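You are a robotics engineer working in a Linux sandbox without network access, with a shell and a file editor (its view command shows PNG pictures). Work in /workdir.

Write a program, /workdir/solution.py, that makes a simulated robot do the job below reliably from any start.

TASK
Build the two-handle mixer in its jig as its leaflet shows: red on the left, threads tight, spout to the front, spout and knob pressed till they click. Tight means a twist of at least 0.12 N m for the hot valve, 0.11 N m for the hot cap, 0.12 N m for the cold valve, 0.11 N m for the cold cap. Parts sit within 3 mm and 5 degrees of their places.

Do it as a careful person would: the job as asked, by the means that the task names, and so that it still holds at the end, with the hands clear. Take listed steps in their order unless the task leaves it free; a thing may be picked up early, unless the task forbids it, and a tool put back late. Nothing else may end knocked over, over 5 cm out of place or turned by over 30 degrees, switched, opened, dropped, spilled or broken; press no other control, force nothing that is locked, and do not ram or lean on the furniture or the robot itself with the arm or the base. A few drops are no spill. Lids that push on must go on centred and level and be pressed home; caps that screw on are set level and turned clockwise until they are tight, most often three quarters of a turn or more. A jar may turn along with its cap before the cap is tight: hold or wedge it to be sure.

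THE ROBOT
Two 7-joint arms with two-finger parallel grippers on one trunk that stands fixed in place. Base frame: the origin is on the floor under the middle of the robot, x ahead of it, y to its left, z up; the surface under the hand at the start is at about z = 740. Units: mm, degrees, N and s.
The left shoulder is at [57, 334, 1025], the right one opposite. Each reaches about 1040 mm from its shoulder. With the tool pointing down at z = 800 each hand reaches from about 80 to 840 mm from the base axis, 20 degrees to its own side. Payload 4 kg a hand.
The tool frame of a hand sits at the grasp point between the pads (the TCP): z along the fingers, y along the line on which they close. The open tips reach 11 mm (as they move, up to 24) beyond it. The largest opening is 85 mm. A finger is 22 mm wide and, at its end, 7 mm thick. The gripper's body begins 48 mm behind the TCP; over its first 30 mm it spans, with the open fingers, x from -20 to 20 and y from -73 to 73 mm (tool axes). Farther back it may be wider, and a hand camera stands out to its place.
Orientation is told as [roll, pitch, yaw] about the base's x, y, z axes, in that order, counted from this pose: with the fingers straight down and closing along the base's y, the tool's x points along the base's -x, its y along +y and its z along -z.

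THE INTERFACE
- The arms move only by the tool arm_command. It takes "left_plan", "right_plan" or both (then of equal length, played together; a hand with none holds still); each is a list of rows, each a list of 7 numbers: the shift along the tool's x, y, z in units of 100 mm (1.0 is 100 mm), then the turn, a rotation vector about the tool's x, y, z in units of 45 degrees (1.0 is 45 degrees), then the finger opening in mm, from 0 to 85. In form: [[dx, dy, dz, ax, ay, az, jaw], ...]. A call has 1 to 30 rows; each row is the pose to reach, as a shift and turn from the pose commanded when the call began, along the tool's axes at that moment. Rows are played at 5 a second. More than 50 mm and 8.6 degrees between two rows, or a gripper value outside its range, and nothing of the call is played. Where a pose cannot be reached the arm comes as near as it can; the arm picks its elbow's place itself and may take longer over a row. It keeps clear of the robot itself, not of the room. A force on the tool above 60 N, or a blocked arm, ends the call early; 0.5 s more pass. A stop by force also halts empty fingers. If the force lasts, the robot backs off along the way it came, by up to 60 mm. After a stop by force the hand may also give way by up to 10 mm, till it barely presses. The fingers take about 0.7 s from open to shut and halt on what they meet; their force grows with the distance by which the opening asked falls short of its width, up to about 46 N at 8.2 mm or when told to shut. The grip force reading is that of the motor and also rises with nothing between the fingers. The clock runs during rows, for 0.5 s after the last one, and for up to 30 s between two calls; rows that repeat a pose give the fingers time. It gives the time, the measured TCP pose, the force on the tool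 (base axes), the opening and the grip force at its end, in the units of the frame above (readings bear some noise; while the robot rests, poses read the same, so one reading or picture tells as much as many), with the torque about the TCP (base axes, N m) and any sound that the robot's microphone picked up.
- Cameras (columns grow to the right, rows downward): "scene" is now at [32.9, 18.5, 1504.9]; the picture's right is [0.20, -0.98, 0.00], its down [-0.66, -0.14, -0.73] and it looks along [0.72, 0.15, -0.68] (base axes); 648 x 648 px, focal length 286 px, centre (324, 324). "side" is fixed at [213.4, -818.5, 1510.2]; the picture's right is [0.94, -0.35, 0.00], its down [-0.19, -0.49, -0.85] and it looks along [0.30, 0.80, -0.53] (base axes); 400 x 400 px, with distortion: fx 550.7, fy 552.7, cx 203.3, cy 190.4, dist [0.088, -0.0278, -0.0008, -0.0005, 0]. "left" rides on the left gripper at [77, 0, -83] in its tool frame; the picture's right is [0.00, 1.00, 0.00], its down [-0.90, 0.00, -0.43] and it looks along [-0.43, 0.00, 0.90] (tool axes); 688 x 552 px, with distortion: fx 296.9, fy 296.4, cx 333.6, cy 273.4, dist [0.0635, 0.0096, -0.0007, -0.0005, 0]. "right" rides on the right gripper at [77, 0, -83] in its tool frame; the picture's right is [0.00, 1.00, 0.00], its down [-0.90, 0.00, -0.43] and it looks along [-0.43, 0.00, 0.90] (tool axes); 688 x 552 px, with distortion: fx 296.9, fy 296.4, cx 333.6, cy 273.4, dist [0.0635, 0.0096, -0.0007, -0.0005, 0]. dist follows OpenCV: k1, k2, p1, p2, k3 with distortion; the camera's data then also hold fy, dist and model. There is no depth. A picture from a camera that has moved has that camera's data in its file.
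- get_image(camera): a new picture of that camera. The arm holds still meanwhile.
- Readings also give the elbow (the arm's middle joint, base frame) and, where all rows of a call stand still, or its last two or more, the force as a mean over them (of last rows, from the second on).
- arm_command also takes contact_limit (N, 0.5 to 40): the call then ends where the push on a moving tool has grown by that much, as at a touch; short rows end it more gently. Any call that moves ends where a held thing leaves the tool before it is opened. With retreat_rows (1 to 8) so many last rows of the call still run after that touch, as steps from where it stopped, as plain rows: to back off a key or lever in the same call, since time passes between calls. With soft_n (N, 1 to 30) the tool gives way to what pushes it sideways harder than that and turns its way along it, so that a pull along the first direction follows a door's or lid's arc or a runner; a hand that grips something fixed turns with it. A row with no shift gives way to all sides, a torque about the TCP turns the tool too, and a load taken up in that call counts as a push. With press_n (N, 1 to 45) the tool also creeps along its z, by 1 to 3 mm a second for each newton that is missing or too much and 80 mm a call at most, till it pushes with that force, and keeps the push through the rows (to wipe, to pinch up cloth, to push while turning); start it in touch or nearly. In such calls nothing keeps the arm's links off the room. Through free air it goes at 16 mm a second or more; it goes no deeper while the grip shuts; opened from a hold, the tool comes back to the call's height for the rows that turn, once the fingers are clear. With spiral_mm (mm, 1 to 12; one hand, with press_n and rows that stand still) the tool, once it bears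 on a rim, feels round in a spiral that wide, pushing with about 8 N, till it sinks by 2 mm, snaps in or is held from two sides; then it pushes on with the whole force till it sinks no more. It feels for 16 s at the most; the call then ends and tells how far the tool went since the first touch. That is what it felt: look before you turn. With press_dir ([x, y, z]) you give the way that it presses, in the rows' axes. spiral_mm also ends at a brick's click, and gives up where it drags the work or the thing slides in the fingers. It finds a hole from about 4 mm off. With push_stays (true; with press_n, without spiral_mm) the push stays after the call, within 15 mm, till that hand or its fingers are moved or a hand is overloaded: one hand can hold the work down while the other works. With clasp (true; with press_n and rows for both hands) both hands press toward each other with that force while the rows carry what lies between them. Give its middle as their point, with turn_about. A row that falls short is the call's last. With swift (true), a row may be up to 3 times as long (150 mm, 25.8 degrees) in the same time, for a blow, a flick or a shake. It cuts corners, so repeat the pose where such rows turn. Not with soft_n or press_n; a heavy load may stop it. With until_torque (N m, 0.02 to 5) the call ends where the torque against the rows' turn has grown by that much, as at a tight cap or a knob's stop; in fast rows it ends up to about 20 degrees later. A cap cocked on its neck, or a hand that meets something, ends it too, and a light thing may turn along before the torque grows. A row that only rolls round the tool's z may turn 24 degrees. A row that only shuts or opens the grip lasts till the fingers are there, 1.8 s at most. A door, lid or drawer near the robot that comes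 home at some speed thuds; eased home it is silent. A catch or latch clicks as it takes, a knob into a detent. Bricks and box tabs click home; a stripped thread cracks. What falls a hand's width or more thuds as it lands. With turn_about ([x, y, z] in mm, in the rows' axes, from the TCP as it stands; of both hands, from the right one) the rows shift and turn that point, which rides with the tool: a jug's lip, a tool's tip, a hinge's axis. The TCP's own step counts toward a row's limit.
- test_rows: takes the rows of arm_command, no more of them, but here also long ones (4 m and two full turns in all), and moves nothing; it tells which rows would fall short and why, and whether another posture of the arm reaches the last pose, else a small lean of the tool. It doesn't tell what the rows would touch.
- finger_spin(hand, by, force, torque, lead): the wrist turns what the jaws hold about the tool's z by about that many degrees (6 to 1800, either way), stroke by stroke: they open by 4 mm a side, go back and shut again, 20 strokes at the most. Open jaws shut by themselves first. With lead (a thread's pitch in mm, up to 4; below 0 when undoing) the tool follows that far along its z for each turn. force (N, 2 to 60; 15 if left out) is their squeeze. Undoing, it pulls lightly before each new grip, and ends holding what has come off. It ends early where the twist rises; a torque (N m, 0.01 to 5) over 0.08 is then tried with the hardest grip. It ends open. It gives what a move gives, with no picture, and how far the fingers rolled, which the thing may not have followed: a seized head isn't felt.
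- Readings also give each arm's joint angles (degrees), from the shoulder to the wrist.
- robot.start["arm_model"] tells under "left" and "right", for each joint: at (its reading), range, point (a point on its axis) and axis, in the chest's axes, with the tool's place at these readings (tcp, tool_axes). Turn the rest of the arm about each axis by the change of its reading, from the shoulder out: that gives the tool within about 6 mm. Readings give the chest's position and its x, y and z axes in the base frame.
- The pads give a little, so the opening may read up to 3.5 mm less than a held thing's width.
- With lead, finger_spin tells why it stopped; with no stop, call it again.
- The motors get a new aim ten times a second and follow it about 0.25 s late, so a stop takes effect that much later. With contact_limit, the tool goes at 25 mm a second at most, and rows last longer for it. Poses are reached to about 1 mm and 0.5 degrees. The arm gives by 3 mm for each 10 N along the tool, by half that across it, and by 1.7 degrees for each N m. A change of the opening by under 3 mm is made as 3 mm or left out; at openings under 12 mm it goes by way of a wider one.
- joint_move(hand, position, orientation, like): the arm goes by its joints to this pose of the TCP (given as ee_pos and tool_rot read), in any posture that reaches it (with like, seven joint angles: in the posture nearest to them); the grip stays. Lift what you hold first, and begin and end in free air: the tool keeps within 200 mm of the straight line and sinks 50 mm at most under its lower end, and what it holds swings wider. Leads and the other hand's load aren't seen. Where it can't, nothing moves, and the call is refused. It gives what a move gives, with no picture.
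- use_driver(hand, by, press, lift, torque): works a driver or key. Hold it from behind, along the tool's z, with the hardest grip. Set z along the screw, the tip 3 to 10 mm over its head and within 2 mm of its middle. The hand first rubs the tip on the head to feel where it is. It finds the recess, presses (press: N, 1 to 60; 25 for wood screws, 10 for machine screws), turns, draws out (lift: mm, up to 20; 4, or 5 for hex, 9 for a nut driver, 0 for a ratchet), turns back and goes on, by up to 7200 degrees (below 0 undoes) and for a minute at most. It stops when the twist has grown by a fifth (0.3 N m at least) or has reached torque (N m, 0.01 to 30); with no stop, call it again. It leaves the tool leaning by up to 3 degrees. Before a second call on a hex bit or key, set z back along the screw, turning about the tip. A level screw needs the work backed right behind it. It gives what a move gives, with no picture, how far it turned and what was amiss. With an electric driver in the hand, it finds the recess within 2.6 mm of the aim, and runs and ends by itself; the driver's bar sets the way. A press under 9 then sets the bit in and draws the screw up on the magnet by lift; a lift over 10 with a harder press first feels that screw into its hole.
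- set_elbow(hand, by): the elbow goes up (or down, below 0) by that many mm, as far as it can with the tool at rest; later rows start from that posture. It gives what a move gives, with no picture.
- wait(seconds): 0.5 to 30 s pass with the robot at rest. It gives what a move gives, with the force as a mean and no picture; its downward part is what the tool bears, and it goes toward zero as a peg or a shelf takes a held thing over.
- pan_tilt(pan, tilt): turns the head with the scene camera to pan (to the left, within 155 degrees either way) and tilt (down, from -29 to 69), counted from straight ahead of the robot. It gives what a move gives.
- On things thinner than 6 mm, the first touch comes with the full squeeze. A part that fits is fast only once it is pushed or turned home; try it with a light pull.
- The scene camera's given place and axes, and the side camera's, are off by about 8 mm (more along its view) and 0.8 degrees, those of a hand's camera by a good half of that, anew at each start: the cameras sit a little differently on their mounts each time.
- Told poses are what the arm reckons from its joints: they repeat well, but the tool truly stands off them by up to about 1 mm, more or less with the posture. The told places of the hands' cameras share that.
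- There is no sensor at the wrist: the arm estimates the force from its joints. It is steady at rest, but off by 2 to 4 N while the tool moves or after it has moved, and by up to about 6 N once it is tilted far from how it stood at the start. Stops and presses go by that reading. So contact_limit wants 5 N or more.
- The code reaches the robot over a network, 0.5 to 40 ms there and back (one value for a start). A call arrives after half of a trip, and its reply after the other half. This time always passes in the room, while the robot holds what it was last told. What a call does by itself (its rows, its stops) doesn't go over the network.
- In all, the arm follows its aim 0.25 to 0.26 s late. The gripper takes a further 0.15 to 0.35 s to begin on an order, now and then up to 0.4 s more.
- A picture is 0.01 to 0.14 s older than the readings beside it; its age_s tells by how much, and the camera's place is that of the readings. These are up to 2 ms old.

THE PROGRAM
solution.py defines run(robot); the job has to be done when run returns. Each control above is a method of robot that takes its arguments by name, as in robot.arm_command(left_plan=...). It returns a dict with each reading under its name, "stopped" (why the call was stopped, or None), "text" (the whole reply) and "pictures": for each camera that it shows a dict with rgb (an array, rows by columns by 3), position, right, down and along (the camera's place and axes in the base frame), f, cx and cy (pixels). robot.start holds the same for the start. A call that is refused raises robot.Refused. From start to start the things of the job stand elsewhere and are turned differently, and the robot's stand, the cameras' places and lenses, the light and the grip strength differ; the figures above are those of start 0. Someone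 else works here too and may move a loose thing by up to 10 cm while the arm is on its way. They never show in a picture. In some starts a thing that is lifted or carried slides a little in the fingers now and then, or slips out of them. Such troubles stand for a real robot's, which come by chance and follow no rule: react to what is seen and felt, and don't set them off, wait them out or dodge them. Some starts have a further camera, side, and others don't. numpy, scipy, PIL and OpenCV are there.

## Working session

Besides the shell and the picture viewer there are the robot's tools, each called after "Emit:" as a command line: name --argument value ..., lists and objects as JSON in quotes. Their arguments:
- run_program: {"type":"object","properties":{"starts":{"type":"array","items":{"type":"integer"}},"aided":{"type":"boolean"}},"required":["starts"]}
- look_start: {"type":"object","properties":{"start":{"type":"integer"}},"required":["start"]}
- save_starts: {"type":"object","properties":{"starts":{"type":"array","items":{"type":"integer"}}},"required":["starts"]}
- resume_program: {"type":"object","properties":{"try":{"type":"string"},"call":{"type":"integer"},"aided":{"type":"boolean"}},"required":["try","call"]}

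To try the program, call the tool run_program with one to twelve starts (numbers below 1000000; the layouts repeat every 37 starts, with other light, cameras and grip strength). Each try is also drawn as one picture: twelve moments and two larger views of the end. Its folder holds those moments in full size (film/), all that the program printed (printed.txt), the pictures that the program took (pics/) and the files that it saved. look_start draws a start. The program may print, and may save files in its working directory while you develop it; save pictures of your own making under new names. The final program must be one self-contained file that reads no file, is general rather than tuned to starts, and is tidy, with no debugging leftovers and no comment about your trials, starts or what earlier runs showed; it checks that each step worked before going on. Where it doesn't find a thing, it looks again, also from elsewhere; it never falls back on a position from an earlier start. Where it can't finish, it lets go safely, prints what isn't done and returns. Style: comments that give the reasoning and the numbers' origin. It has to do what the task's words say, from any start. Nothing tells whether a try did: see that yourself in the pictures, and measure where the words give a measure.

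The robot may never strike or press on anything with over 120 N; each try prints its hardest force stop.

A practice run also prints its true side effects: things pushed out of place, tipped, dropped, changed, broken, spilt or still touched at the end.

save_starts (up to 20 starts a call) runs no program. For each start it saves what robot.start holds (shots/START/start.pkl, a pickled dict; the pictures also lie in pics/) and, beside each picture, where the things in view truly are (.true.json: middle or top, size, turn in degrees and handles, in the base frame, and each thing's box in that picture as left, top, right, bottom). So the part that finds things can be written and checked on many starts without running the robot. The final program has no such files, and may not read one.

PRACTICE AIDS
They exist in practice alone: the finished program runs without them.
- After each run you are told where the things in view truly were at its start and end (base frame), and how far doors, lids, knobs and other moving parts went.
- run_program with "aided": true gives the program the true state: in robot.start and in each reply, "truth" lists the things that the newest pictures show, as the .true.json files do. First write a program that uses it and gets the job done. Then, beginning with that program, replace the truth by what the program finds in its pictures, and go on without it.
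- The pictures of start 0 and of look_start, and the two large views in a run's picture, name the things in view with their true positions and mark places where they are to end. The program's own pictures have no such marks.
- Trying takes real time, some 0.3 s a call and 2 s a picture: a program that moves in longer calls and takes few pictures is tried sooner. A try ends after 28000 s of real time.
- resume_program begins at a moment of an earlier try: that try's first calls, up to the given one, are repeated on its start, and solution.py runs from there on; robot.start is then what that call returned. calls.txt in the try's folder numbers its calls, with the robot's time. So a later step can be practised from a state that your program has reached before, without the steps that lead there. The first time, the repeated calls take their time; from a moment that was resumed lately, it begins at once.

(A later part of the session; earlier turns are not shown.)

```bash
cd /workdir && md5sum solution.py final.py v/final_053.py && wc -l solution.py && ls | head -150 && cat t70.py
```

```text
077e6f7ab9610531c7836e16570836cf  solution.py
077e6f7ab9610531c7836e16570836cf  final.py
077e6f7ab9610531c7836e16570836cf  v/final_053.py
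2585 solution.py
bench.py
crop.py
dev.py
dry.py
e1.py
e2.py
ed.py
ex1.py
ex2.py
ex3.py
ex4.py
ex5.py
ex6.py
final.py
final.sh
lg.sh
lib0.py
meas.py
mk.sh
p1.py
p2.py
p3.py
pics
q.sh
raw.py
replay.py
rp2.py
runs
sh.sh
shots
solution.py
src
stage.py
start0
t1.py
t10.py
t11.py
t12.py
t13.py
t14.py
t15.py
t16.py
t17.py
t18.py
t19.py
t2.py
t20.py
t21.py
t22.py
t23.py
t24.py
t25.py
t26.py
t27.py
t28.py
t29.py
t2g.py
t3.py
t30.py
t31.py
t32.py
t33.py
t34.py
t35.py
t36.py
t37.py
t38.py
t39.py
t4.py
t40.py
t41.py
t42.py
t43.py
t44.py
t45.py
t46.py
t47.py
t48.py
t49.py
t5.py
t50.py
t51.py
t52.py
t53.py
t54.py
t55.py
t56.py
t57.py
t58.py
t59.py
t6.py
t60.py
t61.py
t62.py
t63.py
t64.py
t65.py
t66.py
t67.py
t68.py
t69.py
t7.py
t70.py
t71.py
t72.py
t73.py
t74.py
t75.py
t76.py
t77.py
t78.py
t79.py
t79b.py
t8.py
t80.py
t81.py
t82.py
t83.py
t84.py
t85.py
t86.py
t87.py
t88.py
t89.py
t9.py
t90.py
tools_truth.py
tp.py
trc.py
unused.py
v
zdev.py
zres.py
import sys,glob,os
from PIL import Image, ImageDraw
runs=sorted(glob.glob(f'runs/{sys.argv[1]}_start*'))
tiles=[]
for r in runs:
    ps=sorted(p for p in glob.glob(r+'/pics/*.png') if 'left' in p or 'right' in p)
    ps.sort(key=lambda p:int(os.path.basename(p).split('_')[0]))
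    im=Image.open(ps[-int(sys.argv[2])]).convert('RGB').crop((154,80,534,400)).resize((456,384),Image.LANCZOS)
    ImageDraw.Draw(im).text((4,4),r.split('_')[-1],fill=(255,255,0))
    tiles.append(im)
W=3;H=(len(tiles)+2)//3
out=Image.new('RGB',(456*W,384*H))
for i,t in enumerate(tiles): out.paste(t,(456*(i%W),384*(i//W)))
out.save('v/end_%s.png'%sys.argv[1])
```

```bash
cd /workdir && python t70.py 053 2 && ls runs | tail -12 && ls runs/053_start4025
```

```text
051_start3023
051_start3027
052_start3008
053_start3031
053_start3032
053_start3996
053_start4001
053_start4003
053_start4009
053_start4013
053_start4019
053_start4025
calls.txt
film
film.png
pics
printed.txt
solution.py
```

View /workdir/v/end_053.png

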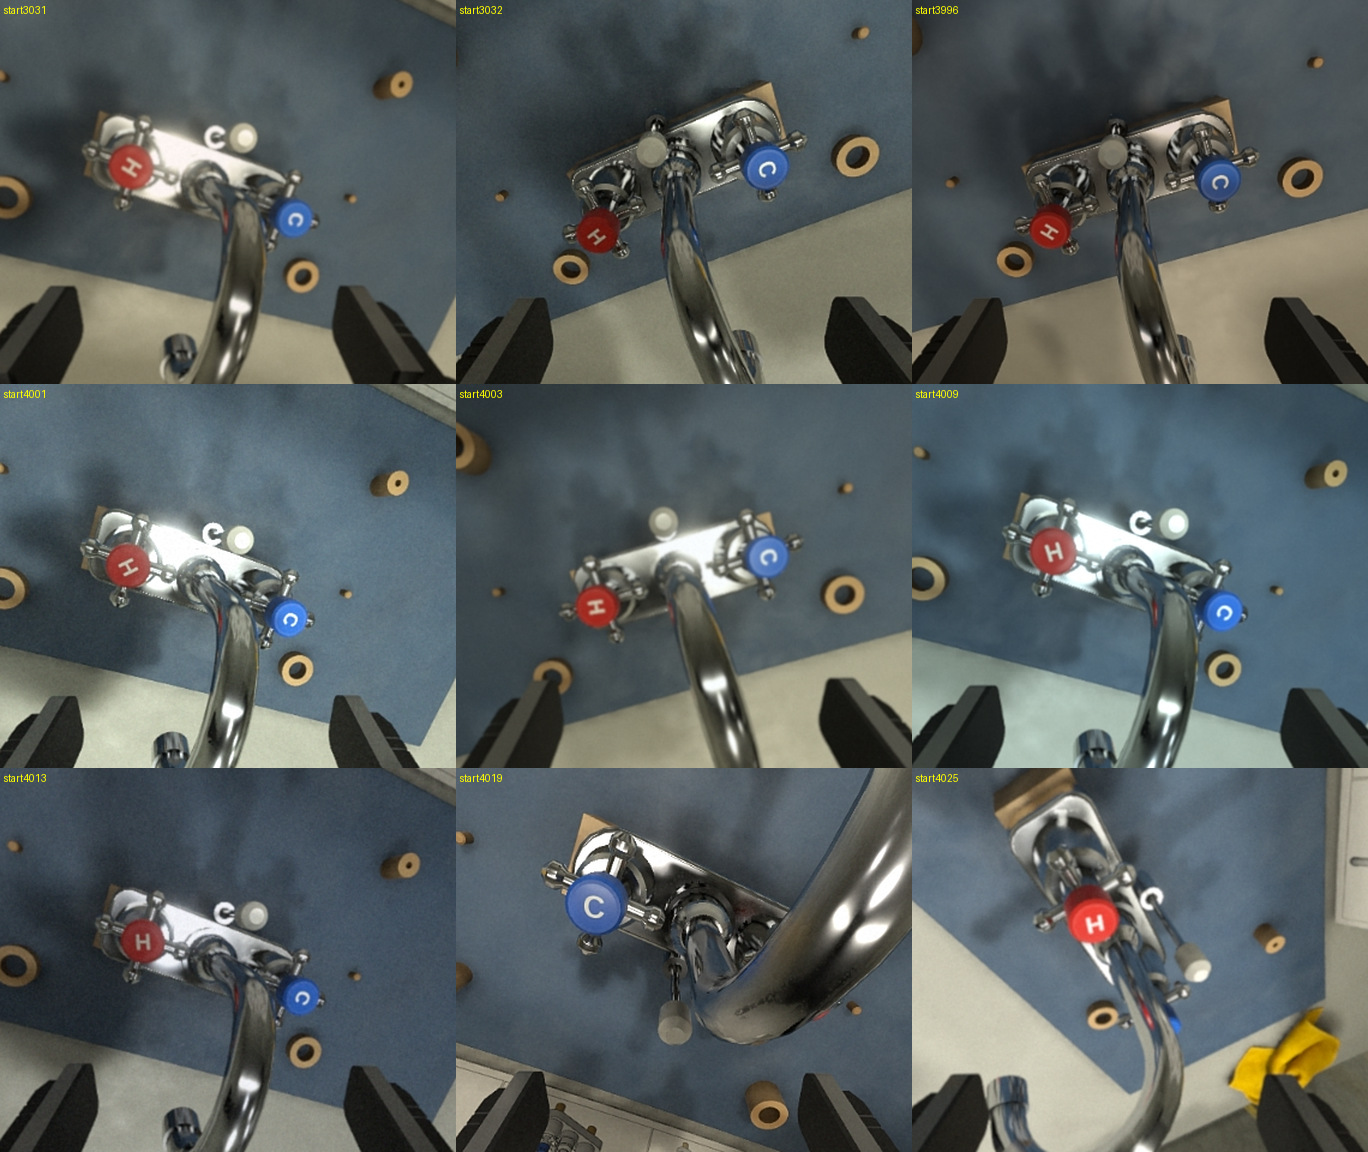

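Emit:
run_program --starts '[4005]' --aided false

```text
start 4005: the program ran to its end; ended at 1143 s after 512 calls; force stops 0; side effects: none; picture: runs/054_start4005/film.png
truly, at the start (base frame, mm): bell shroud middle [591.0, 264.0, 769.0], turned 47.0 degrees; cross handle middle [675.0, 160.0, 760.0], turned -90.0 degrees; bell shroud middle [585.0, -215.0, 769.0], turned -90.0 degrees; cross handle middle [675.0, -160.0, 760.0], turned -90.0 degrees; spout ring middle [699.0, 335.0, 758.0], turned -25.0 degrees; waste rod middle [780.0, -150.0, 797.0], turned -90.0 degrees; hot valve middle [588.0, 2.0, 761.0], turned 95.0 degrees; hot cap middle [520.0, 334.0, 752.0], turned 90.0 degrees; cold valve middle [585.0, -140.0, 784.0], turned -90.0 degrees; cold cap middle [585.0, -290.0, 757.0], turned -90.0 degrees; swan spout middle [790.0, 187.0, 834.0], turned -179.0 degrees; rod knob middle [672.0, -253.0, 757.0], turned -87.0 degrees; tap body middle [657.0, 0.0, 793.0], turned -90.0 degrees; tap board middle [690.0, 0.0, 763.0], turned -90.0 degrees
truly, at the end (base frame, mm): bell shroud middle [650.0, 52.0, 825.0], turned -84.0 degrees; cross handle middle [651.0, 52.0, 856.0], turned -93.0 degrees; bell shroud middle [650.0, -50.0, 825.0], turned -105.0 degrees; cross handle middle [650.0, -50.0, 856.0], turned -180.0 degrees; spout ring middle [650.0, 1.0, 814.0], turned -162.0 degrees; waste rod middle [684.0, 0.0, 836.0], turned -54.0 degrees; hot valve middle [650.0, 52.0, 842.0], turned -170.0 degrees; hot cap middle [650.0, 52.0, 874.0], turned 118.0 degrees; cold valve middle [650.0, -50.0, 842.0], turned 90.0 degrees; cold cap middle [650.0, -50.0, 874.0], turned 121.0 degrees; swan spout middle [608.0,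 0.0, 893.0], turned -89.0 degrees; rod knob middle [684.0, 0.0, 886.0], turned -123.0 degrees
The mixer is built.
```

View /workdir/runs/054_start4005/film.png

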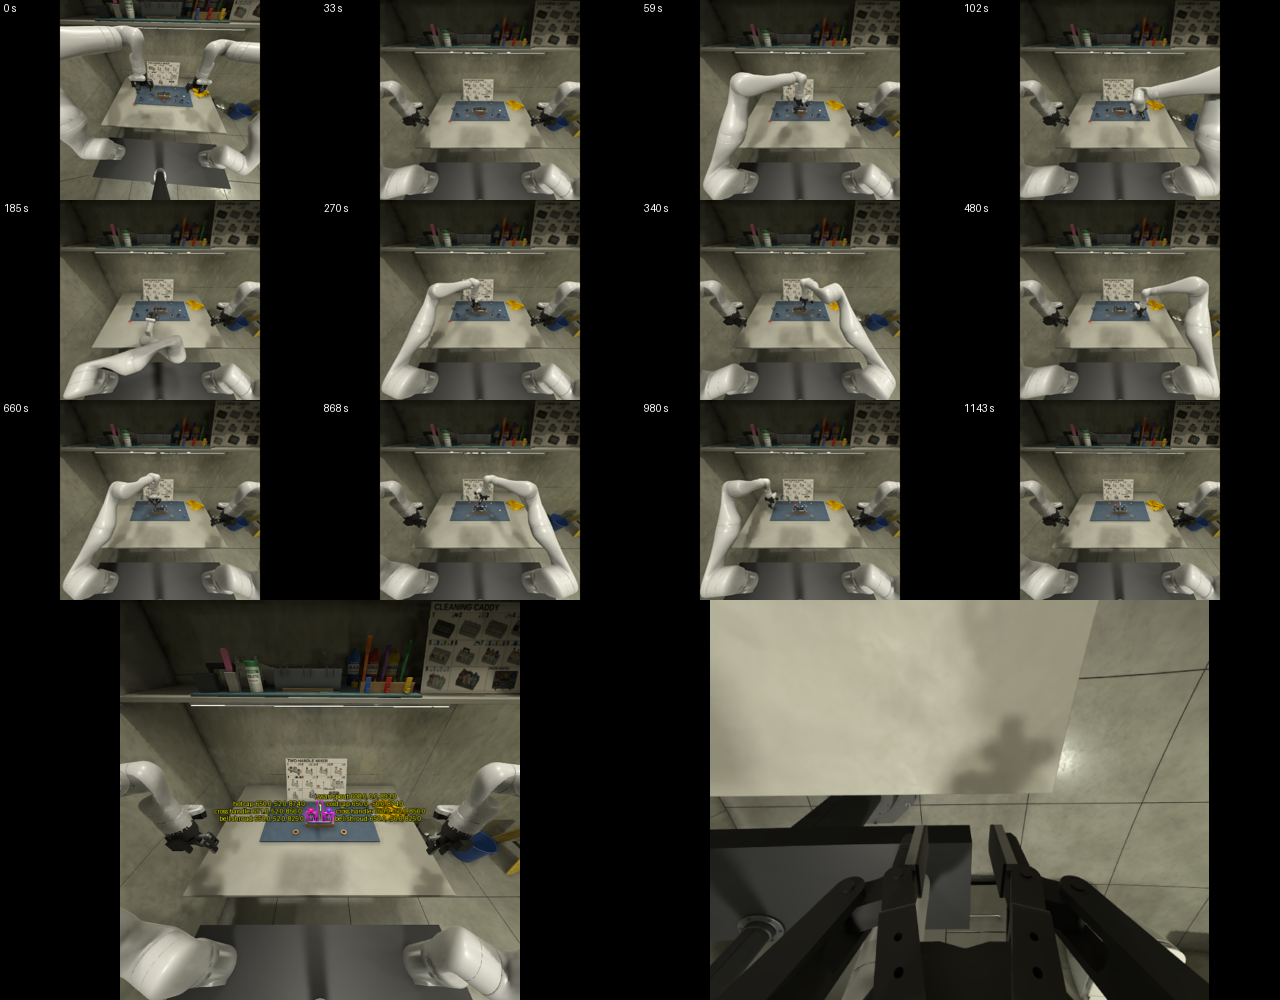

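```bash
cd /workdir && cat runs/054_start4005/printed.txt && md5sum solution.py runs/054_start4005/solution.py runs/053_start4025/solution.py && for r in runs/053_start*; do echo "== $r"; cat $r/printed.txt; done; grep -n -i -E "click|crack|thud" runs/054_start4005/calls.txt | head
```

```text
The mixer is built.
077e6f7ab9610531c7836e16570836cf  solution.py
077e6f7ab9610531c7836e16570836cf  runs/054_start4005/solution.py
077e6f7ab9610531c7836e16570836cf  runs/053_start4025/solution.py
== runs/053_start3031
cold handle: the cold handle is askew
cold handle: the cold handle is askew
The mixer is built.
== runs/053_start3032
hot cap: the hot cap isn't where it was
The mixer is built.
== runs/053_start3996
The mixer is built.
== runs/053_start4001
The mixer is built.
== runs/053_start4003
hot handle: the hot handle is askew
The mixer is built.
== runs/053_start4009
cold shroud: the part slipped out of the fingers
ring: the part slipped out of the fingers
The mixer is built.
== runs/053_start4013
The mixer is built.
== runs/053_start4019
hot valve: the hot valve has been moved
The mixer is built.
== runs/053_start4025
hot valve: the part slipped out of the fingers
hot shroud: the part slipped out of the fingers
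hot cap: the part slipped out of the fingers
The mixer is built.
```

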